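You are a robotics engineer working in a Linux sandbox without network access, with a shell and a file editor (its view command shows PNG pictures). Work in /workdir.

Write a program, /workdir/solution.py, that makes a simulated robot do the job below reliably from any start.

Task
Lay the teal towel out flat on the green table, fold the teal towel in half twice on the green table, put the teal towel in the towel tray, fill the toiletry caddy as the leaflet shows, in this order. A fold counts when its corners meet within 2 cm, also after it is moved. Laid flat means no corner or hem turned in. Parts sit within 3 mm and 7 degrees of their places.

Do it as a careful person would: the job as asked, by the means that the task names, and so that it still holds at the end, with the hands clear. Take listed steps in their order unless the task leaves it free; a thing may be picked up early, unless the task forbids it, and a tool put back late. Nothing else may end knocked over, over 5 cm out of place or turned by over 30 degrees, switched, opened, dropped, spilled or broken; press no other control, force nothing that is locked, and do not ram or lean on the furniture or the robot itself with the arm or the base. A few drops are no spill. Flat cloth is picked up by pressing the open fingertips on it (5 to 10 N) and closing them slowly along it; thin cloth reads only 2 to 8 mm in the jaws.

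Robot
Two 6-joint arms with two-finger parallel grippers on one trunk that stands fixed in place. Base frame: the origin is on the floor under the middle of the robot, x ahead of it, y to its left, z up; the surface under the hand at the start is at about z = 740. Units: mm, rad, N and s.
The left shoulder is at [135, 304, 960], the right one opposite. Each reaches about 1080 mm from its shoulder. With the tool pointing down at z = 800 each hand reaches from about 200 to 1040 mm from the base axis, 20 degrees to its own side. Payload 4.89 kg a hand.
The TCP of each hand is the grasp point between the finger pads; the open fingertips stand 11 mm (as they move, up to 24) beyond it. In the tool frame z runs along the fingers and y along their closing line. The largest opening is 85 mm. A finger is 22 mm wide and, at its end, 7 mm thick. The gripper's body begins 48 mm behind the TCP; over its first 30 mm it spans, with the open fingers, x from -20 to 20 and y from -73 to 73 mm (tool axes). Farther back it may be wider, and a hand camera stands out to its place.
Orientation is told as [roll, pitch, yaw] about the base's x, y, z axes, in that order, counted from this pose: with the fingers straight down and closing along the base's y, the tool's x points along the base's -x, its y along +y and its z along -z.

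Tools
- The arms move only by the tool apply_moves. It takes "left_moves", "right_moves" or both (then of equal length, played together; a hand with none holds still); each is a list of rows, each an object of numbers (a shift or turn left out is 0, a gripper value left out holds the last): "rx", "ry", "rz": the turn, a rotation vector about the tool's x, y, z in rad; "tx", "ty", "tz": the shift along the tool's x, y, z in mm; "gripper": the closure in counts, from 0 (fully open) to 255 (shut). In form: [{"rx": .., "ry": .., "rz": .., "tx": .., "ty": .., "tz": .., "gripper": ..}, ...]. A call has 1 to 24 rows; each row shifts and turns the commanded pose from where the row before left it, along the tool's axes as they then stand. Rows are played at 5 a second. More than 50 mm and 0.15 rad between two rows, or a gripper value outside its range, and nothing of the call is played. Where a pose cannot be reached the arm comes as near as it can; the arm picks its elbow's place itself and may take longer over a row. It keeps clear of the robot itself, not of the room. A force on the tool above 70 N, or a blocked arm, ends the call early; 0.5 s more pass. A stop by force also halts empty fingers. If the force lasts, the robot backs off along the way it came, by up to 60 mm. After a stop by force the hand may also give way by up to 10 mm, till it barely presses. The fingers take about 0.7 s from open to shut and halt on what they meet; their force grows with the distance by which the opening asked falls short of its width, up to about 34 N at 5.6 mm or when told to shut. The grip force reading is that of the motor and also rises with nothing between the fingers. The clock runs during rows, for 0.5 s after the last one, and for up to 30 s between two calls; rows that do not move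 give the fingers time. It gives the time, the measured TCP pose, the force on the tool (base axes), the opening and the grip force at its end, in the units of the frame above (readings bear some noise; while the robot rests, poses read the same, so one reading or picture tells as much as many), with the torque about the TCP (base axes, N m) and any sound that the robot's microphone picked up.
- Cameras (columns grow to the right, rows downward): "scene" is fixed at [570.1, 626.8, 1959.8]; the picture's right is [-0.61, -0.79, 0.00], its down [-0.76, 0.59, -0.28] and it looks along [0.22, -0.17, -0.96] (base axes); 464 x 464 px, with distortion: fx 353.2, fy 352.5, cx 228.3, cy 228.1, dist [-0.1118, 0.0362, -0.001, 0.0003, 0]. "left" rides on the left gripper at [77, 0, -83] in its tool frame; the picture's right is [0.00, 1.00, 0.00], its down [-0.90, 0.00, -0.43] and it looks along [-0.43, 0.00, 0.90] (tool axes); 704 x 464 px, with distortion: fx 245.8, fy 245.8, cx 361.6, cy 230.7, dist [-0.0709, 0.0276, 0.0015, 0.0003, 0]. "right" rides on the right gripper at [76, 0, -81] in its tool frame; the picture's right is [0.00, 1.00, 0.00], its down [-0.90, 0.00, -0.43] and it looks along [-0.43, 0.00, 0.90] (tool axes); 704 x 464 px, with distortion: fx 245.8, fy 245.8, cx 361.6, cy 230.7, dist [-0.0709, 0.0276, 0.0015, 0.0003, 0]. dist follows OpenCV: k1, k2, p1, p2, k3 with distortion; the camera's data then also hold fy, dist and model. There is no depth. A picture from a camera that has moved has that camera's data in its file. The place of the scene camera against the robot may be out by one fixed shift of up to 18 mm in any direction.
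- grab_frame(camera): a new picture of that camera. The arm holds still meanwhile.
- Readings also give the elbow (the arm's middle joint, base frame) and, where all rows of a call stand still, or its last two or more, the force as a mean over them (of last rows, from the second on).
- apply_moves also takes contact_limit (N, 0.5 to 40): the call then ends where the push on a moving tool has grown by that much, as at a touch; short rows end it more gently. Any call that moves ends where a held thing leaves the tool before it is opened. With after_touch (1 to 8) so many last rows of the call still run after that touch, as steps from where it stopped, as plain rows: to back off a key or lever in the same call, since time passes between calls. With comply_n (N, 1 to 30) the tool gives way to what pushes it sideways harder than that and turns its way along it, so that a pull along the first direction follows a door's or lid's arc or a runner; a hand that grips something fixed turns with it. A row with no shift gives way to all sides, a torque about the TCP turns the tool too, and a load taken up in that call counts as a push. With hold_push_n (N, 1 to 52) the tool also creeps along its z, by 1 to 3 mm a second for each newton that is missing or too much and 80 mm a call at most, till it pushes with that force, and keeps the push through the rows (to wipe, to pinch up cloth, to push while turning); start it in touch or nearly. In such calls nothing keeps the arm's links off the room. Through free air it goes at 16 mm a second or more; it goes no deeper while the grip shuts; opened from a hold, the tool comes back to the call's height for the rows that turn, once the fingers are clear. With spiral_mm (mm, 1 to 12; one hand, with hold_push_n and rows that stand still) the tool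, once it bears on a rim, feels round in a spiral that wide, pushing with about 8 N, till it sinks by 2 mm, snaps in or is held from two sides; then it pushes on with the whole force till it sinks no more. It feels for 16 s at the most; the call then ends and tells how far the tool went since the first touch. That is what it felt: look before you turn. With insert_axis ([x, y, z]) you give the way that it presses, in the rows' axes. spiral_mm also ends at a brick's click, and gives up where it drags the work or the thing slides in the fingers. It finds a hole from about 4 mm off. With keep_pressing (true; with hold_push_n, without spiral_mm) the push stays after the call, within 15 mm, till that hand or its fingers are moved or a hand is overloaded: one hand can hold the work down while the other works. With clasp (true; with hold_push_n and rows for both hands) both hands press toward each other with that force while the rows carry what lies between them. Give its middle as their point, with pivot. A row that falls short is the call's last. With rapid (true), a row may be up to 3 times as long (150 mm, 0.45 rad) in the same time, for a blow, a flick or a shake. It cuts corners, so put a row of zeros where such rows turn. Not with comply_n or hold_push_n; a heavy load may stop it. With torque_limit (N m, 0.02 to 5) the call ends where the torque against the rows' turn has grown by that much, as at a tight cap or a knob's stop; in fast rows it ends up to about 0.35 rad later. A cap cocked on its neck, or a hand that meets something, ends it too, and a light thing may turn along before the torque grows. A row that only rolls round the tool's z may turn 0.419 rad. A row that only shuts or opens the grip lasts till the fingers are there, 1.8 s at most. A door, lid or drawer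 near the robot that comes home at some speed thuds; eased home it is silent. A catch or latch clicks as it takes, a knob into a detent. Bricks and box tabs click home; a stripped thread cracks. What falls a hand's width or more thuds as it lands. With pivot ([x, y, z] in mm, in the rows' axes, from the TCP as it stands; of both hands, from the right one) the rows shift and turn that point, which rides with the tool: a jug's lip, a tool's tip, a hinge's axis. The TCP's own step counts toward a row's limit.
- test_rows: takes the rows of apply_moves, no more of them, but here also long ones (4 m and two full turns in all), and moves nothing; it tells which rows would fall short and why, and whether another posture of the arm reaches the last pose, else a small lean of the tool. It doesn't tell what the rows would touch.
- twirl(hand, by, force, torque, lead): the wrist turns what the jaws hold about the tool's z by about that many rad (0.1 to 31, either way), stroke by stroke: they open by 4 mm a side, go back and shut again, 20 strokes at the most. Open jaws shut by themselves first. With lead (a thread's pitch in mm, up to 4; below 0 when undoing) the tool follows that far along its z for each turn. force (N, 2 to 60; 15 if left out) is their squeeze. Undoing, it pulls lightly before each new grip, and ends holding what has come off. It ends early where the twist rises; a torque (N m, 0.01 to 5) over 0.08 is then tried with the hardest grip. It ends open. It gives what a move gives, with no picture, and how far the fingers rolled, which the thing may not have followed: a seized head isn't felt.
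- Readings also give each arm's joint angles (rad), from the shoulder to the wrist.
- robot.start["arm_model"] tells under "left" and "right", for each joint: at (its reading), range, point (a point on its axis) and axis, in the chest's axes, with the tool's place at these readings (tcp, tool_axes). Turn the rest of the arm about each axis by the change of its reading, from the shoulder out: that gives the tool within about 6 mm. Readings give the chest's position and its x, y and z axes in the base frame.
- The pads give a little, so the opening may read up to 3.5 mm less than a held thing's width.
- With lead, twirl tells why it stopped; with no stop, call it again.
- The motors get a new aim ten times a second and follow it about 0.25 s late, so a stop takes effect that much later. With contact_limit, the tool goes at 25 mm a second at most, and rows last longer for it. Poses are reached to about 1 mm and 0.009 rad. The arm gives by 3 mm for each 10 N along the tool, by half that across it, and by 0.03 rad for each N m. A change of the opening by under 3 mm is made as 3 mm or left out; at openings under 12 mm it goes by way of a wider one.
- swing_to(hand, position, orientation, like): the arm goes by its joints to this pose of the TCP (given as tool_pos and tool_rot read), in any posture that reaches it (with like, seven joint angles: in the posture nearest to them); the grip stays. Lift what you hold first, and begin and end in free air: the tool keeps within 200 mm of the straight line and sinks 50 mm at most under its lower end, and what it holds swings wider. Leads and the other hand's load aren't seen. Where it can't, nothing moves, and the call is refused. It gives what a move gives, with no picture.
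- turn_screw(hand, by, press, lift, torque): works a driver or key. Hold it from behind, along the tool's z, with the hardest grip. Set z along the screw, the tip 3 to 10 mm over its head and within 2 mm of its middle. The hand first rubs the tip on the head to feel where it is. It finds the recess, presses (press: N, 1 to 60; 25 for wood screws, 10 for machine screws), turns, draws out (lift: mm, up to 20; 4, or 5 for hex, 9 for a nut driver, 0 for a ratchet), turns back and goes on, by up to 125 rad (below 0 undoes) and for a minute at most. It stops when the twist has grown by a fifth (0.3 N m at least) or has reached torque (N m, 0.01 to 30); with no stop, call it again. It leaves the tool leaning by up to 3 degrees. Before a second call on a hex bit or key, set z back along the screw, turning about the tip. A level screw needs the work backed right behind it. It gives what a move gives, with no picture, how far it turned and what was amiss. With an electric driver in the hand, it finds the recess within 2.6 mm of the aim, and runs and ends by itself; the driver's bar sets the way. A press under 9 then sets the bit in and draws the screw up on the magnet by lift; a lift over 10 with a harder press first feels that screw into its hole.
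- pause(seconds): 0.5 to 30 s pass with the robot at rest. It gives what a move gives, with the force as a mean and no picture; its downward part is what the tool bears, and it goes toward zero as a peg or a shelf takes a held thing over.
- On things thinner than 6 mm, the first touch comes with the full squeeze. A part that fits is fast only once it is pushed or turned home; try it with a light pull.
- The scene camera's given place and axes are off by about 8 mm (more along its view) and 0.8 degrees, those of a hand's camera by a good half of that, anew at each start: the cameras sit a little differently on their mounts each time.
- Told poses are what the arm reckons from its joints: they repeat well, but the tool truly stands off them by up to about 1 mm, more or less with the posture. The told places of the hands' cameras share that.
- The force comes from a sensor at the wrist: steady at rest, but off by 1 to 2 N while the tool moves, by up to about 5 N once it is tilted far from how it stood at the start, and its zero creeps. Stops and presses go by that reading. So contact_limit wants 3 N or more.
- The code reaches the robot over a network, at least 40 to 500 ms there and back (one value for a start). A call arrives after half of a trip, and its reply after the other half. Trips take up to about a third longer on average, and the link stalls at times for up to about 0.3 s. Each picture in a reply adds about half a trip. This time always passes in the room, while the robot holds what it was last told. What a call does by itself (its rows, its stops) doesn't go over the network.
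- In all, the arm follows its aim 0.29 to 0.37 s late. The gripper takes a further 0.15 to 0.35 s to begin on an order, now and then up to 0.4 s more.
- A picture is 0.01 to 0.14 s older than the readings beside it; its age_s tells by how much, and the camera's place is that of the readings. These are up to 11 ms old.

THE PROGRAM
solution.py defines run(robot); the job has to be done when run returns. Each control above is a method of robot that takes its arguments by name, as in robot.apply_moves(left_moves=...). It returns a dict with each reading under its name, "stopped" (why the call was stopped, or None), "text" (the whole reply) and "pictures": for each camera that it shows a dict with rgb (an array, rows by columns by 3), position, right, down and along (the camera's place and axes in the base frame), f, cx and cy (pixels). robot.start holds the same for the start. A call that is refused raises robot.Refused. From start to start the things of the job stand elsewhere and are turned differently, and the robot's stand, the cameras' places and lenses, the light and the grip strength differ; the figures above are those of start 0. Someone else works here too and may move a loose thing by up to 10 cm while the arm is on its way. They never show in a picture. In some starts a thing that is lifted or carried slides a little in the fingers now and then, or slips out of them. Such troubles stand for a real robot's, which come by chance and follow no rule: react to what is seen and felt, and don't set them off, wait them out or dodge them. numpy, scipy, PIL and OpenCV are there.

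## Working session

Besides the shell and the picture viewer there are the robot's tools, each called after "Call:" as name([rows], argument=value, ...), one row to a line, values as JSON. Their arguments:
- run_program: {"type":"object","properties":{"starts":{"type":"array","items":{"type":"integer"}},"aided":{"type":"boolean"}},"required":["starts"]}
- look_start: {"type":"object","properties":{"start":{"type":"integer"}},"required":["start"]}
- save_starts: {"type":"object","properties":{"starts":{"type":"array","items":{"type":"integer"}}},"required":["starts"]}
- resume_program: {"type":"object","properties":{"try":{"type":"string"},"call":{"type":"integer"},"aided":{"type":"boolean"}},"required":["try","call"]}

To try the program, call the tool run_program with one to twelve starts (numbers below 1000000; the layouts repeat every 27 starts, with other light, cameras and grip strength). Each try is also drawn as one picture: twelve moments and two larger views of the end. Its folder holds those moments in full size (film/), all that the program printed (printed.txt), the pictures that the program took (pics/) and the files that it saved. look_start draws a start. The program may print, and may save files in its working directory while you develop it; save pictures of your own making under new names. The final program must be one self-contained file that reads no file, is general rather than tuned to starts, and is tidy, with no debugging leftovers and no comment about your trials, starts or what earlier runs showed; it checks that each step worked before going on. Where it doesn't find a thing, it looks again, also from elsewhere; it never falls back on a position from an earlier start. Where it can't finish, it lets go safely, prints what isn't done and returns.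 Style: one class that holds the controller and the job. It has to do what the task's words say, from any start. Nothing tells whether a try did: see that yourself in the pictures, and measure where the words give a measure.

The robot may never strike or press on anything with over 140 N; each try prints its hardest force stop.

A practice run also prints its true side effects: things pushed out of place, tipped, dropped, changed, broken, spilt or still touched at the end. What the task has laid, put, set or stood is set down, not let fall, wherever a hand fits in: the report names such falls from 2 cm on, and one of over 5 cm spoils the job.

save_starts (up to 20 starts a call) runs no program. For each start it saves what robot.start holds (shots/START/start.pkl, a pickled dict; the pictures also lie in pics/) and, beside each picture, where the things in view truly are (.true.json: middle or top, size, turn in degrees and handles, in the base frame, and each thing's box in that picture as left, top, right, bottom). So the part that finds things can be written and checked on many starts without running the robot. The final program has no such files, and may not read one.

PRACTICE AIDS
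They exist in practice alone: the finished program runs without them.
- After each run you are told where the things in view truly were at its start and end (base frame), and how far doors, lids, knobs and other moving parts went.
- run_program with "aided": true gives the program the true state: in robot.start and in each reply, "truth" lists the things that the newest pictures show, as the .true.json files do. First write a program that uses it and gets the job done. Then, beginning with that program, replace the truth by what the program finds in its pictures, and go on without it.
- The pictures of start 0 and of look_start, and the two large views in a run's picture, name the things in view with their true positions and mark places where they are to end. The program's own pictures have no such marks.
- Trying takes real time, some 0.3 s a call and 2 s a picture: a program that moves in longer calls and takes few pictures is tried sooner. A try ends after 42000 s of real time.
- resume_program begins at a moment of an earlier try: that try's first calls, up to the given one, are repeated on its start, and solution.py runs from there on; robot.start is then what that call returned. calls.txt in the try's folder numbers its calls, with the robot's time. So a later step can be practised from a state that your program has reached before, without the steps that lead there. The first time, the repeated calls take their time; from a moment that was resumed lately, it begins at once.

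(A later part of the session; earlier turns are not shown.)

```bash
cd /workdir; wc -l src/*.py; cat src/00_head.py src/10_motion.py
```

```text
  331 src/00_head.py
   72 src/10_motion.py
  149 src/20_see.py
  535 src/30_towel.py
   46 src/35_job.py
  341 src/40_caddy.py
    4 src/90_run.py
 1478 total
"""Lay a towel flat, fold it twice, put it in its tray and fill a toiletry caddy.

Lengths are in mm and angles in rad. Towel work is planned in table coordinates (u, v):
u runs along the near edge toward the tray, v runs into the table from that edge.
"""
import itertools
import math
from collections import namedtuple

import cv2
import numpy as np
from scipy import ndimage, optimize
from scipy.spatial.transform import Rotation

PI = math.pi
UP = np.array([0.0, 0.0, 1.0])

# Robot
HANDS = ('left', 'right')
TOOL_DOWN = np.diag([-1.0, 1.0, -1.0])
ARM_BASE = {'left': np.array([60.0, 420.0, 960.0]), 'right': np.array([60.0, -420.0, 960.0])}
MAX_STRETCH = 812.0
MAX_WRIST = 2.9
TIP = 24.0
HAND_HULL = np.array([(sign * x, side * y, z) for sign in (-1, 1) for side in (-1, 1) for x, y, z in (
    (11, 25, TIP), (11, 45, -15), (20, 0, -48), (20, 40, -48), (20, 73, -48), (42, 25, -78))] + [(95, -22, -70), (95, 22, -70), (60, 0, -70)])

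# Colours as log(R/G), log(B/G), log(G), each relative to the table top
PALETTE = {
    'table': (0, 0, -.1), 'teal': (-.39, .11, -.4), 'board': (.23, -.11, -.1), 'wood': (.33, -.28, 0),
    'dark wood': (.38, -.38, -.8), 'white': (.12, .1, .3), 'grey': (.1, .05, -.5), 'green': (-.27, -.24, -.45),
    'pink': (.53, .22, -.3), 'blue': (-.33, .5, -.5), 'orange': (.6, -.62, -.3), 'lavender': (.24, .38, 0),
    'yellow': (.27, -1, .1), 'terracotta': (.52, -.15, -.25), 'brown': (.41, -.13, -.68)}

# Towel and tray
TOWEL_WIDTH = 295.0
TOWEL_LENGTH = 410.0
LAYER = 5.0
INSET = 16.0
OVERHANG = 27.0
FOLDED_SIZES = {1: (208.0, 304.0), 2: (151.0, 208.0)}
WHOLE_LANE = (-20, 230), 420, 1
TRAY_INSIDE = (228.0, 288.0)
TRAY_HEIGHT = 28.0
MAP_PITCH = 1.5
MAP = np.stack(np.meshgrid(np.arange(-360, 640, MAP_PITCH), np.arange(-90, 600, MAP_PITCH)), -1)

# inward: the direction that halves the corner; flaw: how far it is from a sharp right angle between straight edges
Corner = namedtuple('Corner', 'point inward flaw')
Shape = namedtuple('Shape', 'line corners area')

# Caddy: x runs from the leaflet's left to its right, y from front to back
BOARD_HEIGHT = 9.0
CADDY_SIZE = (200.0, 122.0)
CADDY_HEIGHT = 20.0
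POCKET_DEPTH = 10.0
POCKET_PLAY = 1.2
BOTTLE_WIDTH = 30.0
BOTTLE_BODY = 62.0
LABEL_HALF_ANGLE = 1.34

# top: diameter or sides of the top face; foot: the same of what enters a pocket;
# hold: how far the fingertips reach down from the top; seat: height of the foot over the pocket's floor
Part = namedtuple('Part', 'name colour top foot height hold place seat')
PARTS = (
    Part('shampoo', 'green', (22,), (30,), 77, 12, (-72, 35), 0),
    Part('conditioner', 'pink', (22,), (30,), 77, 12, (-24, 35), 0),
    Part('shower gel', 'blue', (22,), (30,), 77, 12, (24, 35), 0),
    Part('body lotion', 'orange', (22,), (30,), 77, 12, (72, 35), 0),
    Part('lip balm tin', 'yellow', (34,), (34,), 23, 8, (72, -27), 0),
    Part('cotton bud pot', 'terracotta', (40,), (40,), 50, 18, (14, -27), 0),
    Part('soap dish', 'white', (58, 46), (58, 46), 20, 6.5, (-60, -27), 0),
    Part('pot lid', 'brown', (42,), None, 17, 7, (14, -27), 43),
    Part('soap', 'lavender', (44, 32), None, 15.5, 4.5, (-60, -27), 12.5))
BOTTLES = PARTS[:4]


# ---------------------------------------------------------------- geometry

def wrap(angle, period=2 * PI):
    return (angle + period / 2) % period - period / 2


def unit(angle):
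    return np.stack([np.cos(angle), np.sin(angle)], -1)


def bearing(vector):
    return math.atan2(vector[1], vector[0])


def norm(vectors):
    return np.linalg.norm(vectors, axis=-1)


def turned(points, angle):
    cos, sin = math.cos(angle), math.sin(angle)
    return np.asarray(points, float) @ np.array([[cos, sin], [-sin, cos]])


def placed(spot, points):
    """Points given in the axes of a spot (x, y, turn), in the axes that the spot is given in."""
    return spot[:2] + turned(points, spot[2])


def raised(points, z):
    points = np.asarray(points, float)
    return np.concatenate([points, np.broadcast_to(z, points.shape[:-1])[..., None]], -1)


def grid(centre, half, pitch):
    steps = np.arange(-half, half + pitch / 2, pitch)
    return np.stack(np.meshgrid(steps, steps), -1) + centre


def outline(size, count=32):
    """Points and outward normals of a circle (one size) or a rectangle (two), about the origin."""
    if len(size) == 1:
        normals = unit(np.arange(count) * 2 * PI / count)
        return normals * size[0] / 2, normals
    normals = np.repeat(unit(np.arange(4) * PI / 2), count // 4, 0)
    sideways = np.tile(np.linspace(-.7, .7, count // 4), 4)[:, None] * turned(normals, PI / 2)
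    return (normals + sideways) * size / 2, normals


def outside(points, size):
    """How far points lie outside a circle or rectangle about the origin; negative within."""
    if len(size) == 1:
        return norm(points) - size[0] / 2
    return (np.abs(points) - np.divide(size, 2)).max(-1)


def fingertip(opening):
    """How far the fingertips stand beyond the TCP."""
    return np.interp(opening, (23, 44, 58, 85), (24.3, 22.4, 19.8, 11.4))


def attitude(yaw, lean=(0, 0)):
    """Tool axes for a yaw and a lean (a level vector: where the fingers tilt to, and by how much)."""
    turn = Rotation.from_rotvec([lean[1], -lean[0], 0]) * Rotation.from_rotvec([0, 0, yaw])
    return turn.as_matrix() @ TOOL_DOWN


def posture(hand, position, axes):
    """Stretch of the arm, the bearing of its first joint and the turn of its last one for a tool pose."""
    wrist = position - 242 * axes[:, 2] - ARM_BASE[hand]
    radius = math.sqrt(max(wrist[0] ** 2 + wrist[1] ** 2 - 134 ** 2, 1))
    swing = bearing(wrist) + math.atan2(134, radius) * (1 if hand == 'left' else -1)
    ahead = raised(unit(swing), 0)
    link = np.cross(axes[:, 2], np.cross(UP, ahead))
    link /= norm(link)
    turn = math.atan2(np.cross(link, axes[:, 0]) @ axes[:, 2], -link @ axes[:, 0])
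    return math.hypot(radius - 100 * link @ ahead, wrist[2] - 100 * link[2]), swing, turn


def coordinates(hand, position, axes):
    """A pose as position, yaw and lean, the yaw unwrapped so that blending stays in the wrist's range."""
    level = norm(axes[:2, 2])
    lean = axes[:2, 2] * math.atan2(level, -axes[2, 2]) / max(level, 1e-9)
    spin = (attitude(0, lean) @ TOOL_DOWN).T @ axes @ TOOL_DOWN
    yaw = sum(posture(hand, position, axes)[1:])
    return np.r_[position, yaw + wrap(bearing(spin[:, 0]) - yaw), lean]


def azimuth(hand, point):
    return bearing(point[:2] - ARM_BASE[hand][:2])


def distance(hand, point):
    return norm(point[..., :2] - ARM_BASE[hand][:2])


def within_reach(hand, position, axes):
    """The pose, drawn toward the arm's base as far as the arm's length asks."""
    while posture(hand, position, axes)[0] > MAX_STRETCH + 2 and distance(hand, position) > 300:
        position = position - raised(2 * unit(azimuth(hand, position)), 0)
    return position, axes


def aim(hand, tip, yaw, toward, lean=0.0):
    """The pose with the fingertips at a point that leans toward a bearing no more than it has to."""
    for lean in np.arange(lean, max(lean + .01, 1.3), .02):
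        axes = attitude(yaw, lean * unit(toward))
        position = tip - TIP * axes[:, 2]
        if posture(hand, position, axes)[0] < MAX_STRETCH:
            break
    return position, axes


def outward(hand, tip, lean=0.0, roll=0.0):
    """The pose that reaches farthest: leaning away from the arm's base, the camera on top unless rolled."""
    for aside in np.arange(.08, .5, .02):
        toward = azimuth(hand, tip) + (-aside if hand == 'left' else aside)
        pose = aim(hand, tip, toward + PI + roll, toward, lean)
        if abs(posture(hand, *pose)[2]) < MAX_WRIST + .04:
            break
    return pose


# ---------------------------------------------------------------- pictures

def remounted(view, error):
    """The view with its camera shifted and turned by a mount error, in the camera's own axes."""
    position, axes = view['told']
    return dict(view, position=position + error[:3] @ axes, axes=Rotation.from_rotvec(error[3:]).as_matrix() @ axes)


def project(view, points):
    local = (points - view['position']) @ view['axes'].T
    depth = np.maximum(local[..., 2], 1e-3)
    x, y = local[..., 0] / depth, local[..., 1] / depth
    k1, k2, p1, p2, k3 = view['dist']
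    r2 = x * x + y * y
    gain = 1 + k1 * r2 + k2 * r2 ** 2 + k3 * r2 ** 3
    pixels = np.stack([view['cx'] + view['f'] * (x * gain + 2 * p1 * x * y + p2 * (r2 + 2 * x * x)),
                       view['cy'] + view['fy'] * (y * gain + 2 * p2 * x * y + p1 * (r2 + 2 * y * y))], -1)
    return np.where(r2[..., None] < 4, pixels, -1e4)


def sample(view, image, points):
    """An image's values where points (rows by columns by 3) appear; NaN where they are out of sight."""
    return cv2.remap(image, project(view, points).astype(np.float32), None, cv2.INTER_LINEAR,
                     borderMode=cv2.BORDER_CONSTANT, borderValue=(np.nan,) * 4)


def share(views, colours, points):
    """In what share of the views that see them the points have one of these colours."""
    wanted = [list(PALETTE).index(colour) for colour in colours]
    seen = np.array([sample(view, np.where(view['hidden'], np.nan, np.isin(view['label'], wanted)).astype(np.float32),
                            points) for view in views])
    return np.nansum(seen, 0) / np.maximum(np.isfinite(seen).sum(0), 1)


def find_edges(view, points, normals, reach, rising):
    """Search across an outline for its edge; gives which points have one, its pixels and its pixel normals."""
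    steps = np.arange(-reach - .5, reach + .6, .25)
    profiles = sample(view, view['contrast'], points[:, None] + steps[:, None] * normals[:, None])
    slopes = ndimage.gaussian_filter1d(np.nan_to_num(profiles), 2, axis=1, order=1, mode='nearest') * 4
    strength = slopes[..., 0] if rising else norm(slopes)
    rows, best = np.arange(len(points)), strength[:, 2:-2].argmax(1) + 2
    before, peak, after = (strength[rows, best + shift] for shift in (-1, 0, 1))
    found = np.isfinite(profiles).all((1, 2)) & (peak >= np.maximum(before, after)) & (peak > (2 if rising else 5))
    offsets = steps[best] + .125 * np.clip((before - after) / (before - 2 * peak + after - 1e-9), -1, 1)
    edge = (points + offsets[:, None] * normals)[found]
    pixels = project(view, edge)
    across = turned(project(view, edge + .1 * np.cross(normals[found], UP)) - pixels, PI / 2)
    return found, pixels, across / norm(across)[:, None]


def fit_outline(views, model, guess, slack, reaches, rising=False, far_side=False, mount=False):
    """Fit model(parameters) -> (points, normals) to the edges in the views.

    slack holds each parameter's expected spread about the guess. With mount, the last six parameters
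    are the camera's mount error. Gives the parameters and the share of the outline that agrees.
    """
    def cameras(x):
        return [remounted(view, x[-6:]) for view in views] if mount else views

    def misses(x):
        points = model(x)[0]
        return np.concatenate([((project(view, points[used]) - pixels) * across).sum(1)
                               for view, (used, pixels, across) in zip(cameras(x), edges)])

    fitted = guess = np.array(guess, float)
    for reach in reaches:
        points, normals = model(fitted)
        edges, sought = [], 0
        for view in cameras(fitted):
            sight = points - view['position']
            facing = (sight * normals).sum(1) > -.08 * norm(sight) if far_side else np.ones(len(points), bool)
            used = np.flatnonzero(facing & np.isfinite(sample(view, view['contrast'], points[None])[0, :, 0]))
            if len(used):
                found, pixels, across = find_edges(view, points[used], normals[used], reach, rising)
                edges.append((used[found], pixels, across))
            else:
                edges.append((used, np.zeros((0, 2)), np.zeros((0, 2))))
            sought += len(used)
        fitted = optimize.least_squares(lambda x: np.r_[misses(x), (x - guess) / slack * .3], fitted, x_scale=slack,
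                                        loss='cauchy', f_scale=reach / 3).x
    return fitted, (np.abs(misses(fitted)) < .7).sum() / max(sought, 24)


def flat_model(points, normals):
    """Model of a level outline with the parameters x, y, z, yaw."""
    return lambda x: (raised(turned(points, x[3]) + x[:2], x[2]), raised(turned(normals, x[3]), 0))


def match(area, size, pitch):
    """For each cell, how well an area fills a circle or rectangle there and ends around it, and at what yaw."""
    cells = grid(0, pitch * math.ceil((norm(size) / 2 + 7) / pitch), pitch)
    yaws = np.arange(0, PI, PI / 24) if len(size) == 2 else [0.0]
    scores = []
    for yaw in yaws:
        gap = outside(turned(cells, -yaw), size)
        within, around = gap < -1, (gap > 1.5) & (gap < 6)
        scores.append(cv2.filter2D(area, -1, within / within.sum() - around / around.sum(), borderType=cv2.BORDER_CONSTANT))
    return np.max(scores, 0), np.asarray(yaws)[np.argmax(scores, 0)]


def largest(mask):
    labels, count = ndimage.label(mask)
    return labels == np.bincount(labels[mask]).argmax() if count else mask


def straight_line(points):
    """A point on the line through some points, its direction from the first to the last, and their scatter."""
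    centre = points.mean(0)
    _, spread, axes = np.linalg.svd(points - centre, full_matrices=False)
    return centre, axes[0] * np.sign(axes[0] @ (points[-1] - points[0])), spread[1] / math.sqrt(len(points))


def trace(mask):
    """The outline, the convex corners and the area of the largest patch in a mask over MAP."""
    mask = largest(ndimage.binary_opening(mask))
    if mask.sum() < 1500:
        return None
    columns, rows = max(cv2.findContours(mask.astype(np.uint8), cv2.RETR_EXTERNAL, cv2.CHAIN_APPROX_NONE)[0], key=len)[:, 0].T
    line = ndimage.gaussian_filter1d(MAP[rows, columns], 1, axis=0, mode='wrap')
    run = np.cumsum(norm(line - np.roll(line, 1, 0)))
    line = np.stack([np.interp(np.arange(0, run[-1], 2), run, axis, period=run[-1]) for axis in line.T], -1)
    before, after = line - np.roll(line, 9, 0), np.roll(line, -9, 0) - line
    bend = np.arctan2((turned(before, -PI / 2) * after).sum(1), (before * after).sum(1))
    corners = []
    for index in np.flatnonzero((bend > .8) & (bend == ndimage.maximum_filter1d(bend, 19, mode='wrap'))):
        (a, along_a, rough_a), (b, along_b, rough_b) = (
            straight_line(line[(index + side * np.arange(4, 24)) % len(line)]) for side in (-1, 1))
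        point = a + along_a * np.linalg.lstsq(np.c_[along_a, -along_b], b - a, rcond=None)[0][0]
        blunt = norm(line - point).min()
        flaw = 12 * abs(along_a @ along_b) + 3 * (rough_a + rough_b) + blunt
        corners.append(Corner(point if blunt < 10 else line[index], unit(bearing(along_a + along_b)), flaw))
    return Shape(line, corners, cv2.contourArea(line.astype(np.float32)))


class Housekeeper:
    """Controls the robot and does the job."""

    def __init__(self, robot):
        self.robot = robot
        self.reading = robot.start
        self.mount = {camera: np.zeros(6) for camera in (*HANDS, 'scene')}
        self.tints = dict.fromkeys(self.mount, (0, np.float32([-.13, -.1, 5.2])))
        self.table_z = 740.0
        self.origin = self.heading = self.board = self.caddy = None
        self.towel_view = WHOLE_LANE
        self.clearance = np.full(MAP.shape[:2], 999.0)
        self.last_seen = {}
        self.seated = set()

    # ------------------------------------------------------------ moving

    def pose(self, hand):
        rotation = Rotation.from_euler('xyz', self.reading[hand + '_tool_rot'])
        return np.array(self.reading[hand + '_tool_pos'], float), rotation.as_matrix() @ TOOL_DOWN

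    def opening(self, hand):
        return self.reading[hand + '_opening']

    def play(self, rows, **options):
        """Play rows, given by hand, as far as they are in reach; False if a call was stopped."""
        for first in range(0, len(next(iter(rows.values()))), 24):
            moves = {hand + '_moves': rows[hand][first:first + 24] for hand in rows}
            self.reading = self.robot.apply_moves(**moves, **options)
            if self.reading['stopped'] or 'out of reach' in self.reading['text']:
                break
        return not self.reading['stopped']

    def move(self, *stations, step=45.0, opening=None, rest=1, **options):
        """Go through stations, each a dict of hand: (position, axes); False if the hands did not get there."""
        rows = {hand: [] for hand in stations[0]}
        at = {hand: self.pose(hand) for hand in rows}
        grip = {} if opening is None else {'gripper': round((85 - opening) * 3)}
        for station in stations:
            legs = {hand: (coordinates(hand, *at[hand]), coordinates(hand, *within_reach(hand, *station[hand]))) for hand in rows}
            count = max(math.ceil(max(norm(b[:3] - a[:3]) / step, norm(b[3:] - a[3:]) / .14, .1)) for a, b in legs.values())
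            for hand, (a, b) in legs.items():
                for blend in np.linspace(a, b, count + 1)[1:]:
                    position, axes = at[hand]
                    at[hand] = blend[:3], attitude(blend[3], blend[4:])
                    change = np.r_[(blend[:3] - position) @ axes, Rotation.from_matrix(axes.T @ at[hand][1]).as_rotvec()]
                    rows[hand].append(dict(zip(('tx', 'ty', 'tz', 'rx', 'ry', 'rz'), change.tolist()), **grip))
        return (self.play({hand: rows[hand] + [{}] * rest for hand in rows}, **options)
                and all(norm(self.pose(hand)[0] - at[hand][0]) < 50 for hand in rows))

    def shift(self, hands, offset, **options):
        return self.move({hand: (self.pose(hand)[0] + offset, self.pose(hand)[1]) for hand in hands}, **options)

    def set_fingers(self, hands, opening):
        self.play({hand: [{'gripper': round((85 - opening) * 3)}] for hand in hands})

    def go(self, position, axes, **options):
        return self.move({'left': (position, axes)}, **options)

    def park(self, hand):
        """Raise a hand and take it back beside the robot."""
        position, axes = self.pose(hand)
        home = raised(ARM_BASE[hand][:2] + (380, 100 if hand == 'left' else 0), self.table_z + 330)
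        inward = (home - position) * (1, 1, 0) * .1
        self.move({hand: (raised((position + inward)[:2], max(position[2], self.table_z + 220)), axes)},
                  {hand: (home, attitude(0 if hand == 'left' else 1.5))}, opening=85, rest=0)

    def can_turn_to(self, xy, yaw):
        """Whether the left wrist reaches this yaw with the tool upright."""
        return abs(posture('left', raised(xy, 900), attitude(yaw))[2]) < MAX_WRIST
```

```bash
cd /workdir; cat src/20_see.py
```

```text
    # ------------------------------------------------------------ looking

    def world(self, uv, height=0.0):
        """Base-frame points from table coordinates and a height over the table."""
        return raised(self.origin + turned(np.multiply(uv, (1, -1)), self.heading), self.table_z + np.asarray(height))

    def on_table(self, points):
        return turned(np.asarray(points)[..., :2] - self.origin, -self.heading) * (1, -1)

    def look(self, camera='left', load=None):
        picture = self.robot.grab_frame(camera=camera)['pictures'][camera]
        told = picture['position'], np.array([picture['right'], picture['down'], picture['along']])
        view = remounted(dict(picture, told=told), self.mount[camera])
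        view['hidden'] = self.gripper_mask(camera, view, load)
        rgb = cv2.GaussianBlur(picture['rgb'].astype(np.float32), (0, 0), .7)
        tint = np.log(rgb + 6) @ np.float32([[1, 0, 0], [-1, -1, 1], [0, 1, 0]])
        tint -= self.table_tint(camera, view, tint)
        view['label'] = np.argmin([norm((tint - np.float32(colour)) * np.float32([1, 1, .22])) for colour in PALETTE.values()], 0)
        tint[view['hidden']] = rgb[view['hidden']] = np.nan
        view['tint'] = tint
        view['contrast'] = rgb @ np.float32([[1, .3, 1, 0], [0, .3, -1, -1], [-.5, .3, 0, 1]])
        return view

    def table_tint(self, camera, view, tint):
        """The commonest greenish tint at the table's height, from the camera's widest view so far."""
        seen = sample(view, tint, raised(grid((900, 200), 1100, 30), self.table_z)).reshape(-1, 3)
        seen = seen[(seen[:, 0] + seen[:, 1] < -.07) & (np.abs(seen[:, 0] - seen[:, 1]) < .4) & (seen[:, 2] > 4.6)]
        alike = norm(seen[:, None, :2] - seen[:, :2]) < .035
        if len(seen) and alike.sum(1).max() > self.tints[camera][0]:
            self.tints[camera] = alike.sum(1).max(), np.median(seen[alike[alike.sum(1).argmax()]], 0)
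        return self.tints[camera][1]

    def gripper_mask(self, camera, view, load):
        """The pixels of a hand's camera that its own fingers and palm hide, and a part that it holds."""
        mask = np.zeros(view['rgb'].shape[:2], np.uint8)
        if camera in HANDS:
            position, axes = self.pose(camera)
            margin = 2 if self.mount[camera].any() else 8
            inner, tip = self.opening(camera) / 2, fingertip(self.opening(camera))
            finger = np.array([(inner - margin, tip + margin), (inner + 10 + margin, tip + margin),
                               (inner - margin, tip - 45), (inner + 40 + margin, tip - 46), (85, -62), (25, -62)])
            bodies = [[(x, y, z) for y, z in profile for x in (-12 - margin, 14 + margin)]
                      for profile in (finger, finger * (-1, 1), [(-45, -46), (45, -46), (-45, -62), (45, -62)])]
            if load:
                rim = outline([norm(load.foot or load.top) + 6])[0]
                bodies.append(np.vstack([raised(rim, tip - load.hold + depth) for depth in (-4, load.height + 4)]))
            for body in bodies:
                pixels = project(view, position + body @ axes.T)
                cv2.fillConvexPoly(mask, cv2.convexHull(pixels[pixels[:, 0] > -5e3].astype(np.int32)), 1)
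        return mask > 0

    def look_at(self, target, span, turn, lean=0.0, hand='left'):
        """A picture from a hand a span away from a target; turn is the wrist's, lean is away from the camera."""
        yaw = azimuth(hand, target) + (.2 if hand == 'left' else -.2) + turn
        axes = attitude(yaw, -lean * unit(yaw + PI * (abs(turn) < 2)))
        position = target - axes @ (np.array([-.2, 0, .98]) * span + (77, 0, -83))
        self.move({hand: (position, axes)}, opening=85, rest=2)
        return self.look(hand)

    def find_table(self):
        """Set table coordinates from the scene camera."""
        for _ in range(3):
            for hand in HANDS:
                self.park(hand)
            view = self.look('scene')
            cells = grid((900, 200), 1100, 5)
            tint = sample(view, view['tint'], raised(cells, self.table_z))
            top = largest(ndimage.binary_opening((norm(tint[..., :2]) < .06) & (np.abs(tint[..., 2]) < .6), iterations=2))
            if not top.any():
                continue
            centre, sides, degrees = cv2.minAreaRect(cells[top].astype(np.float32))
            if min(sides) > 500:
                inward = math.radians(degrees + 90 * (sides[0] > sides[1]))
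                inward += PI * (unit(inward) @ centre < 0)
                self.heading = wrap(inward + PI / 2)
                self.origin = centre - unit(inward) * min(sides) / 2
                return view
        raise RuntimeError('the table was not found')

    def table_patch(self, view, side):
        """The middle of the wooden thing that stands on one side of the table's near half (+1: toward u)."""
        cells = grid((side * 330, 310), 300, 5)
        wooden = share([view], ('board', 'wood', 'dark wood', 'orange'), self.world(cells, 10)) > .5
        labels, count = ndimage.label(ndimage.binary_opening(ndimage.binary_closing(wooden, iterations=2), iterations=4))
        if not count:
            return np.array([side * 330.0, 210.0])
        return cells[labels == np.bincount(labels[labels > 0]).argmax()].mean(0)

    # ------------------------------------------------------------ the caddy's place, and the camera's

    def caddy_outline(self):
        """Edges of the caddy's top that are in the open, with normals that point onto the wood."""
        points, normals = outline(CADDY_SIZE, 48)
        edges = [(points, -normals)]
        for part in PARTS:
            if part.foot and part not in self.seated:
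                points, normals = outline(np.add(part.foot, POCKET_PLAY))
                edges.append((points + part.place, normals))
        return tuple(np.vstack(column) for column in zip(*edges))

    def search_caddy(self, view):
        """The caddy's rough x, y, z, yaw in one view, wherever and however it stands."""
        top = self.table_z + BOARD_HEIGHT + CADDY_HEIGHT
        cells = grid(view['position'][:2], 360, 2)
        slopes = np.gradient(sample(view, view['contrast'], raised(cells, top))[..., 0])[::-1]
        slopes = [cv2.GaussianBlur(np.nan_to_num(slope / (np.hypot(*slopes) + 4)), (0, 0), 1) for slope in slopes]
        points, normals = self.caddy_outline()
        best = -1, None
        for yaw in np.arange(-PI, PI, PI / 60):
            columns, rows = np.round(turned(points, yaw) / 2).astype(int).T + 60
            score = 0
            for slope, weights in zip(slopes, turned(normals, yaw).T):
                kernel = np.zeros((121, 121), np.float32)
                np.add.at(kernel, (rows, columns), weights / len(points))
                score = score + cv2.filter2D(slope, -1, kernel, borderType=cv2.BORDER_CONSTANT)
            if score.max() > best[0]:
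                best = score.max(), np.r_[cells.reshape(-1, 2)[score.argmax()], top, yaw]
        return best[1]

    def calibrate(self, hand):
        """Look at the caddy from several sides, and fit its place together with the hand camera's mount error."""
        model = flat_model(*self.caddy_outline())
        for offset in ((0, 60), (0, 160), (-120, 60), (0, -40)):
            view = self.look_at(self.world(self.board + offset), 330, PI / 2, hand=hand)
            caddy, agreement = fit_outline([view], model, self.search_caddy(view), (9, 9, 9, .1), (5, 3, 2), rising=True)
            if agreement < .5:
                continue
            views = [view] + [self.look_at(caddy[:3], 210, turn, lean, hand)
                              for turn, lean in ((2.5, 0), (.5, 0), (.5, .5), (-1.3, .5), (-1.7, 0))]
            fitted, agreement = fit_outline(views, model, np.r_[caddy, np.zeros(6)], (9, 9, 9, .1, 9, 9, 9, .02, .02, .02),
                                            (9, 9, 5, 3, 2, 1.5), rising=True, mount=True)
            if agreement > .6:
                self.caddy, self.mount[hand] = fitted[:4], fitted[4:]
                self.table_z = self.caddy[2] - CADDY_HEIGHT - BOARD_HEIGHT
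                return
        raise RuntimeError('the caddy was not found')

    def track_caddy(self, views):
        """Update the caddy's place from views of it; False if it is not to be seen."""
        model = flat_model(*self.caddy_outline())
        for search in (False, True):
            guess = self.search_caddy(views[-1]) if search else self.caddy.copy()
            guess[2] = self.table_z + BOARD_HEIGHT + CADDY_HEIGHT
            fitted, agreement = fit_outline(views, model, guess, (5, 5, .005, .05), (3, 2, 1.2), rising=True)
            if agreement > .4:
                self.caddy = fitted
                return True
        return False
```

```bash
cd /workdir; cat src/30_towel.py | head -400
```

```text
    # ------------------------------------------------------------ seeing the towel

    def overview(self, centre, span=420, spread=70):
        """Two pictures from above a point of the table, their long side across the table."""
        views = []
        for side in (-1, 1):
            target = self.world(centre + np.array([side * spread, 0]))
            turn = wrap(self.heading - azimuth('left', target) - .2)
            if posture('left', *self.pose('left'))[2] < turn - PI / 2 and turn > .4:
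                turn -= PI
            views.append(self.look_at(target, span, turn))
        return views

    def find_edge(self):
        """Set the table's near edge exactly, from the left hand's camera."""
        for centre in ((0, 130), (0, 60), (0, 220)):
            views = self.overview(np.array(centre), 330)
            top = largest(ndimage.binary_opening(share(views, ('table', 'teal'), self.world(MAP)) > .5, iterations=2))
            edge = MAP[top.argmax(0), np.arange(MAP.shape[1])]
            edge = edge[(np.abs(edge[:, 0]) < 200) & (np.abs(edge[:, 1]) < 80)]
            if len(edge) > 150:
                du, dv, u, v = cv2.fitLine(edge.astype(np.float32), cv2.DIST_HUBER, 0, .01, .01).ravel()
                self.origin, self.heading = self.world((0, v - u * dv / du - .7))[:2], self.heading - math.atan(dv / du)
                return
        raise RuntimeError("the table's edge was not found")

    def see_towel(self, centre, span, layers):
        """The towel's shape; also notes what else takes up room on the table."""
        self.withdraw()
        for offset in ((0, 0), (0, -60), (260, 0), (-160, 0)):
            views = self.overview(np.add(centre, offset), span)
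            bare, teal = (share(views, colours, self.world(MAP, layers * LAYER - 2)) for colours in (('table', 'grey'), ('teal',)))
            other = share(views, set(PALETTE) - {'table', 'grey', 'teal'}, self.world(MAP))
            taken = ndimage.binary_opening(((self.clearance < 0) & (bare < .4)) | (other > .6), iterations=2) & (MAP[..., 1] > 8)
            self.clearance = MAP_PITCH * (ndimage.distance_transform_edt(~taken) - ndimage.distance_transform_edt(taken))
            shape = trace(teal > .55)
            if shape:
                return shape
        raise RuntimeError('the towel was not found')

    def corner_near(self, views, point, within, layers=1):
        """The towel's corner that lies next to a point."""
        shape = trace(share(views, ['teal'], self.world(MAP, layers * LAYER - 2)) > .55)
        corners = [corner for corner in (shape.corners if shape else []) if norm(corner.point - point) < within]
        if not corners:
            raise RuntimeError('a corner of the towel is not where it should be')
        return min(corners, key=lambda corner: corner.flaw + norm(corner.point - point) / 6), shape

    @staticmethod
    def rectangle(shape):
        """The shape's corners nearest to those of the box around it: near and far toward -u, near and far toward u."""
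        box = cv2.boxPoints(cv2.minAreaRect(shape.line.astype(np.float32)))
        box = [box[(box @ way).argmax()] for way in ((-1, -1), (-1, 1), (1, -1), (1, 1))]
        return [min(shape.corners + [Corner(point, None, 99)], key=lambda corner: norm(corner.point - point) + 40 * (corner.flaw == 99))
                for point in box]

    def is_flat(self, shape):
        a, b, c, d = corners = self.rectangle(shape)
        sides = np.array([norm(one.point - other.point) for one, other in ((a, c), (b, d), (a, b), (c, d))])
        return (max(corner.flaw for corner in corners) < 13 and shape.area > .965 * TOWEL_WIDTH * TOWEL_LENGTH
                and np.abs(sides - np.repeat([TOWEL_WIDTH, TOWEL_LENGTH], 2)).max() < 14
                and shape.line[:, 1].min() > 2 and self.room(shape.line).min() > -6)

    @staticmethod
    def is_folded(shape, folds, slack):
        """Whether the outline is a full rectangle of the size after so many folds; a layer that is out of place enlarges it."""
        sides = np.sort(cv2.minAreaRect(shape.line.astype(np.float32))[1])
        excess = sides - FOLDED_SIZES[folds]
        return excess.max() < slack and excess.min() > -8 - slack and shape.area > (.9 - slack / 150) * sides.prod()

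    # ------------------------------------------------------------ room on the table

    def room(self, points):
        """The distance from points of the table to the nearest thing on it other than the towel."""
        cells = np.round((points - MAP[0, 0]) / MAP_PITCH).astype(int).clip(0, np.subtract(MAP.shape[1::-1], 1))
        return self.clearance[cells[..., 1], cells[..., 0]]

    def fits(self, pose, margin=8):
        """Whether a hand at this pose keeps clear of the things on the table; the leaflet at the back is tall."""
        hull = pose[0] + HAND_HULL @ pose[1].T
        points = self.on_table(hull)
        exposed = (hull[:, 2] < self.table_z + TRAY_HEIGHT + margin) | (points[:, 1] > 490)
        return (self.room(points[exposed]).min() > margin
                and all(self.gap_to_others(None, point[None, :2], point[2] - margin) > margin for point in hull))

    def choose_spot(self, size, nearest, farthest, merit, turns=np.linspace(-.12, .12, 9)):
        """Where to draw a cloth of some size onto the table, by free room and by merit(at).

        The spot is its near corner toward -u and its turn; at(x, y) gives a point of the cloth for all spots.
        """
        u, v, turn = (axis.ravel() for axis in np.meshgrid(np.arange(-260, -60, 3.0), np.arange(nearest, farthest, 6.0), turns))
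        corners = np.c_[u, v + size[0] * np.maximum(-turn, 0)]

        def at(x, y):
            return corners + x * unit(turn) + y * unit(turn + PI / 2)

        rim = [at(x, y) for x in (0, size[0]) for y in np.arange(size[1], -farthest, -12)]
        rim += [at(x, size[1]) for x in np.arange(0, size[0], 20)]
        room = self.room(np.array(rim)).min(0)
        best = (np.minimum(room, 24) + 6 * np.minimum(room - 7, 0) + merit(at) - 50 * np.abs(turn)).argmax()
        return np.r_[corners[best], turn[best]]

    def strain(self, hand, points, easy):
        """How far points of the table lie beyond a distance from an arm's base."""
        return np.maximum(distance(hand, self.world(points)) - easy, 0)

    def flat_spot(self):
        return self.choose_spot((TOWEL_WIDTH, TOWEL_LENGTH + 8), 28, 50, lambda at: (
            at(0, 0)[:, 1] / 30 - (self.strain('right', at(INSET, 0), 990) / 20) ** 2
            - (self.strain('left', at(TOWEL_WIDTH - INSET, 385), 1020) / 20) ** 2))

    def ease_of_side_grip(self, grips):
        """How well the right hand can pinch at these points of the table, by room for it and by its reach."""
        tall = np.array([self.on_table(pose) for pose, _ in self.last_seen.values() if pose[2] > self.table_z + 45] + [(0, 1e4)])
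        gap = outside(tall - grips[:, None] + (32, 0), (110, 70)).min(1) - 15
        return 2 * np.minimum(gap, 14) + 2 * np.minimum(self.room(grips), 44) - self.strain('right', grips, 975) ** 2 / 40

    def fold_spot(self):
        """Where to make the first fold, so that the right hand can take its side edge for the second."""
        return self.choose_spot((TOWEL_WIDTH + 6, 240), 14, 15, lambda at: (
            self.ease_of_side_grip(at(16, 172) - at(0, 0) * (0, 1) - (0, OVERHANG)) - at(0, 0)[:, 1] / 6))

    def lane_edge(self, depth):
        """The least u at which cloth can be laid on the table, from its near edge to some depth."""
        return self.choose_spot((210, depth), 30, 31, lambda at: -at(0, 0)[:, 0] / 5, [0])[0]

    # ------------------------------------------------------------ handling cloth

    def tip(self, hand):
        """A hand's fingertips as u, v and height over the table."""
        position, axes = self.pose(hand)
        tip = position + TIP * axes[:, 2]
        return np.r_[self.on_table(tip), tip[2] - self.table_z]

    def has_cloth(self, hand):
        return 1.2 < self.opening(hand) < 20

    def square(self, right, left, height, back=0.0, lean=.2, roll=0.0):
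        """Both hands at two points, closing across the table or turned back from that; the right one may be rolled on."""
        tip = self.world(left, height)
        for more in np.arange(0, .6, .02):
            pose = aim('left', tip, self.heading + PI + back + more, azimuth('left', tip))
            if -MAX_WRIST < posture('left', *pose)[2] < 1:
                break
        return {'right': outward('right', self.world(right, height), lean, back * .94 + roll), 'left': pose}

    def withdraw(self):
        """Take the empty right hand out of the way, at first straight back from the other arm."""
        position, axes = self.pose('right')
        if self.tip('right')[0] > -550 and not self.has_cloth('right'):
            back = raised(position[:2] - 70 * unit(azimuth('right', position)), max(position[2], self.table_z + 185))
            self.move({'right': (back, axes)}, {'right': outward('right', self.world((-620, 330), 300), .5)}, rest=0)

    def carry(self, *stations, **options):
        if not self.move(*stations, **options):
            raise RuntimeError('an arm was held up')
        if not all(map(self.has_cloth, stations[0])):
            raise RuntimeError('the towel slipped from the fingers')

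    def span(self):
        return norm(self.tip('left') - self.tip('right'))

    def tauten(self, hand, station):
        """Draw one hand toward its pose in a station till the cloth between the hands is taut; gives their distance."""
        self.move({hand: station[hand]}, step=5, contact_limit=3.5)
        return self.span()

    def pinch(self, poses, opening=35, corner=None, heap=22):
        """Pinch up cloth at poses, given by hand, whose fingertips are on the table, if a corner is still there."""
        def lifted(height):
            return {hand: (position + (height + 11 * norm(axes[:2, 2])) * UP, axes) for hand, (position, axes) in poses.items()}

        if not self.move(lifted(130), opening=opening, rest=2):
            raise RuntimeError('an arm was held up')
        if corner is not None:
            self.corner_near([self.look()], corner, 9)
        self.move(lifted(heap + 8), step=30)
        for hand in poses:
            self.move({hand: lifted(-6)[hand]}, step=5, contact_limit=4, rest=0)
            if self.tip(hand)[2] > heap:
                raise RuntimeError('the fingers met something other than the towel')
        closing = [{'gripper': round(count)} for count in (*np.linspace((85 - opening) * 3, 210, 5), 255)]
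        self.play({hand: closing + [{}] * 3 for hand in poses}, hold_push_n=7)
        if not all(map(self.has_cloth, poses)):
            raise RuntimeError('the fingers did not catch the towel')

    def let_go(self, hands, opening=45):
        self.set_fingers(hands, opening)
        self.shift(hands, 90 * UP, step=25, rest=0)

    def put_down(self):
        """Lay whatever cloth the hands hold along the free lane, and let go."""
        hands = [hand for hand in HANDS if self.has_cloth(hand)]
        if all(self.tip(hand)[2] < 35 for hand in hands):
            hands = []
        for hand in HANDS:
            if hand not in hands:
                self.set_fingers([hand], 45)
                self.shift([hand], max(150 - self.tip(hand)[2], 0) * UP, step=25, rest=0)
        if hands == ['right']:
            self.park('left')
        self.withdraw()
        if hands:
            width = min(self.span(), 200) * (len(hands) - 1)
            u = self.flat_spot()[0] + (TOWEL_WIDTH - width) / 2
            u -= self.strain('right', (u, 140), 1030) * ('right' in hands)
            start, height = self.tip(hands[0])[1], self.tip(hands[0])[2]
            path = [self.square((u, v), (u + width, v), z)
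                    for v, z in ((start, max(height, 200)), (110, 550), (120, 490), (320, 280), (400, 30))]
            self.move(*({hand: station[hand] for hand in hands} for station in path), step=25)
            self.let_go(hands)

    def end_grips(self, right, left, offset=0, height=0, lean=0.0):
        """The hands' poses for holding the two corners of the near end."""
        end = np.r_[right, bearing(left - right)]
        return self.square(*placed(end, [(INSET, 10), (norm(left - right) - INSET, 10)]) + (0, offset), height, -end[2], lean)

    def take_end(self, right, left):
        """Pinch up the two corners of the near end; gives the distance between the hands."""
        self.pinch(self.end_grips(right, left), corner=left)
        self.carry(self.end_grips(right, left, 25, 80, .2), self.end_grips(right, left, 10, 280, .2), step=35, rest=0)
        return norm(left - right) - 2 * INSET - 1

    def drape(self, spot, width, roll=0.0):
        """Hang the towel beyond the near edge and start drawing it over that edge toward a spot.

        Without a width between the hands, it is found by drawing them apart. Gives held(y, height):
        the hands' poses that keep the towel straight, y counted from the spot.
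        """
        def held(y, height):
            grips = placed(spot, [(TOWEL_WIDTH - INSET - width, y + lead), (TOWEL_WIDTH - INSET, y)])
            return self.square(*grips, height, -spot[2], roll=roll)

        lead, edge = 0, -placed(spot, (TOWEL_WIDTH / 2, 0))[1]
        known, width = width, width or self.span()
        self.carry(held(edge - 85, 425), step=30, rest=2)
        if not known:
            width = 285
            width = self.tauten('right', held(edge - 85, 425)) - 6
        self.carry(*(held(edge + y, height) for y, height in ((-85, 300), (-45, 245), (15, 165), (215, 105))), step=30, rest=2)
        across = np.arange(TOWEL_WIDTH - 90, TOWEL_WIDTH + 60)
        points = placed(spot, np.stack(np.meshgrid(across, edge + np.arange(25, 45, 4)), -1))
        covered = share([self.look()], ['teal'], self.world(points, 10)).mean(0) > .5
        if covered.any():
            lead = np.clip(width * (across[covered].max() - TOWEL_WIDTH) / 200, -45, 45)
        return held

    # ------------------------------------------------------------ laying the towel flat

    def free_end(self, shape):
        """The right and the left corner of a short edge that faces the robot within reach, if there is one."""
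        ends = []
        for right, left in itertools.permutations(shape.corners, 2):
            edge = left.point - right.point
            if (shape.area > .6 * TOWEL_WIDTH * TOWEL_LENGTH and -25 < norm(edge) - TOWEL_WIDTH < 15 and edge[0] > .85 * norm(edge)
                    and max(left.flaw, right.flaw) < 14 and (left.inward + right.inward)[1] > 1 and min(left.point[1], right.point[1]) > 1
                    and not self.strain('right', right.point, 1050) and not self.strain('left', left.point, 960)
                    and all(self.fits(pose, 0) for pose in self.end_grips(right.point, left.point).values())):
                ends.append((left.flaw + right.flaw, len(ends), (right.point, left.point)))
        return min(ends)[2] if ends else None

    def spread(self, width=None, roll=0.0):
        """Draw the towel that both hands hold by a short edge out over the table, and let go."""
        held = self.drape(self.flat_spot(), width, roll)
        self.carry(held(340, 55), held(386, 12), step=25, rest=2)
        self.let_go(HANDS, 35)

    def corner_grip(self, hand, corner, skew):
        """A pose with room for pinching a corner, closing at about a skew to its bisector; None if there is none.

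        One finger has to stand on the cloth and the other beside it, and a hand that leans has to set down both.
        The right hand rather has its camera toward its base: from there its wrist can turn either way.
        """
        straight, options = azimuth(hand, self.world(corner.point)), []
        for turn in (np.arange(-PI, PI, PI / 24) if hand == 'left' else np.r_[-.45:.5:.15, PI + .1:PI + .5:.15]):
            askew = wrap(self.heading - straight - turn - PI / 2 - bearing(corner.inward), PI)
            depth, aside = (np.interp(abs(askew), (0, PI / 4, PI / 2), values) for values in ((INSET, 20, 29), (0, 4, 14)))
            point = corner.point + turned((depth, -math.copysign(aside, askew)), bearing(corner.inward))
            pose = aim(hand, self.world(point), straight + turn, straight + wrap(turn, PI))
            lean = norm(pose[1][:2, 2])
            if lean < .56 and abs(posture(hand, *pose)[2]) < MAX_WRIST and point[1] > 14:
                options.append((abs(abs(askew) - skew) + 2 * lean + (hand == 'right' and turn > 1), turn, pose))
        return next((pose for *_, pose in sorted(options) if self.fits(pose)), None)

    def first_corner(self, shape, skip):
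        """Where to take a crumpled towel: at a sharp corner near the robot, else far out on its rim; None without room."""
        centre = shape.line.mean(0)
        options = sorted((corner for corner in shape.corners if corner.flaw < 8), key=lambda corner: corner.flaw + corner.point[1] / 40)
        for point in sorted(shape.line[::30], key=lambda point: -norm(point - centre)):
            inward = unit(bearing(centre - point))
            options.append(Corner(point + 20 * inward, inward, None))
        usable = list(itertools.islice((corner for corner in options if self.corner_grip('left', corner, 0)), skip + 1))
        return usable[skip % len(usable)] if usable else None

    def fetch(self, shape):
        """Take the towel well inside its rim, as near to the arm as can be, and lay it in the free lane."""
        points = shape.line + .45 * (shape.line.mean(0) - shape.line)
        self.pinch({'left': outward('left', self.world(points[self.strain('left', points, 0).argmin()]))}, 50, heap=55)
        self.shift(['left'], 330 * UP, step=25)
        self.put_down()

    def lay_tail(self, inward):
        """Lift the towel by the left hand and draw it out along the table; gives the corner that trails and its distance.

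        If that corner does not come to lie open, the towel is laid on its other face.
        The hand ends leaning, which lifts its elbow out of the right arm's way.
        """
        spot = np.array([self.lane_edge(100) + 22, 90, .5])
        side = math.copysign(PI / 2, math.sin(coordinates('left', *self.pose('left'))[3] - self.heading + bearing(inward)))

        def held(ahead, height, aside=0, lean=0.0):
            tip = self.world(placed(spot, (ahead, aside)), height)
            return {'left': aim('left', tip, self.heading - spot[2] + side, azimuth('left', tip), lean)}

        self.shift(['left'], 110 * UP, step=30, rest=0)
        for side in (side, -side):
            self.carry(held(200, 380), held(130, 580), held(-20, 590), step=30, rest=5)
            self.carry(held(-20, 505), held(420, 170), held(380, 170, -110, .6), step=22, rest=0)
            self.move({'right': outward('right', self.world(spot[:2] - (20, 0), 150), .45)}, opening=85, rest=2)
            shape = trace(share([self.look('right')], ['teal'], self.world(MAP, 3)) > .55)
            corner = shape and min(shape.corners, key=lambda corner: corner.point @ unit(spot[2]), default=None)
            if corner and corner.flaw < 10:
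                return corner, norm(np.r_[placed(spot, (420, 0)) - corner.point, 170])
            self.withdraw()
        raise RuntimeError("the towel's lowest corner did not come to lie open")

    def take_diagonal(self, corner, skew):
        """Get hold of two opposite corners; gives the distance between them.

        The lowest point of a hanging towel is a corner. It is laid on the table to be pinched up:
        by the right hand if it lies about a diagonal away from the left hand, else by the left hand, which starts over.
        """
        for _ in range(3):
            grip = self.corner_grip('left', corner, skew)
            if not grip:
                break
            self.pinch({'left': grip})
            corner, width = self.lay_tail(corner.inward)
            grip = width > 388 and self.corner_grip('right', corner, PI / 4)
            if grip:
                self.pinch({'right': grip})
                return width
            self.withdraw()
            self.carry({'left': outward('left', self.world((20, 300), 150))}, {'left': outward('left', self.world((20, 300), 40))}, step=25)
            self.let_go(['left'])
            skew = PI / 4
        raise RuntimeError('no diagonal of the towel was found')

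    def open_out(self, shape, attempt):
        """Get hold of a diagonal and draw the two corners that hang below it onto the table; go on with one of them."""
        corner = self.first_corner(shape, attempt // 2)
        if corner is None or attempt % 5 == 4:
            return self.fetch(shape)
        width = self.take_diagonal(corner, attempt % 2 * PI / 4)
        roll = PI * (abs(posture('right', *self.pose('right'))[2]) < PI / 2)
        end = np.array([self.flat_spot()[0] + 35, 360, -.35])

        def held(back, height, width):
            return {'right': outward('right', self.world(placed(end, (0, -back)), height), .2, roll),
                    'left': outward('left', self.world(placed(end, (width, -back)), height))}

        self.shift(['right'], 165 * UP, step=25, rest=0)
        self.carry(held(250, 380, width - 25), step=25, rest=4)
        width = self.tauten('left', held(250, 380, 500)) - 12
        if width < 408:
            raise RuntimeError('the hands do not hold a diagonal of the towel')
        self.carry(*(held(back, height, width) for back, height in ((250, 370), (250, 290), (200, 230), (70, 115), (0, 55))), step=25)
        self.let_go(['left'])
        self.take_flap(end[:2] + (55, -235), roll)

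    def take_flap(self, expected, roll):
        """With the left hand, take the corner that shares a short edge with the right hand's; then spread the towel.

        The right hand may hold either hem of its corner. It ends turned halfway, so that neither is wrapped round it.
        """
        corner, _ = self.corner_near(self.overview(expected + (40, -20), 300, 40), expected, 100)
        turn = bearing(corner.inward) - PI / 4
        right, left = self.tip('right')[:2], corner.point + turned((10, INSET), turn)
        grip = self.square(right, left, 0, PI / 2 - turn)['left']
        if not self.fits(grip, 3):
            raise RuntimeError('there is no room for taking the corner')
        self.pinch({'left': grip})
        width = min(self.span(), 225)

        def held(offset, height, back):
            return {'right': outward('right', self.world(right + offset, height), .3, roll * (.5 + back / PI)),
                    'left': self.square(right, right + offset + width * unit(-back), height, back)['left']}

        self.carry({'left': self.square(right, left, 70, PI / 2 - turn)['left'], 'right': self.pose('right')},
                   held((20, -10), 200, .42 * PI), held((25, -70), 380, .2 * PI), held((20, -220), 460, 0), step=30, rest=0)
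        self.spread(roll=roll / 2)

    # ------------------------------------------------------------ folding

    def lower_edge(self, expected, layers):
        """The corner toward u of the edge that lies on the table, and that edge's turn, as a spot."""
        corner, shape = self.corner_near([self.look()], expected[:2], 60, layers)
        offsets = turned(shape.line - corner.point, -expected[2])
        edge = shape.line[(offsets[:, 0] < -10) & (offsets[:, 0] > -200) & (np.abs(offsets[:, 1]) < 20)]
```

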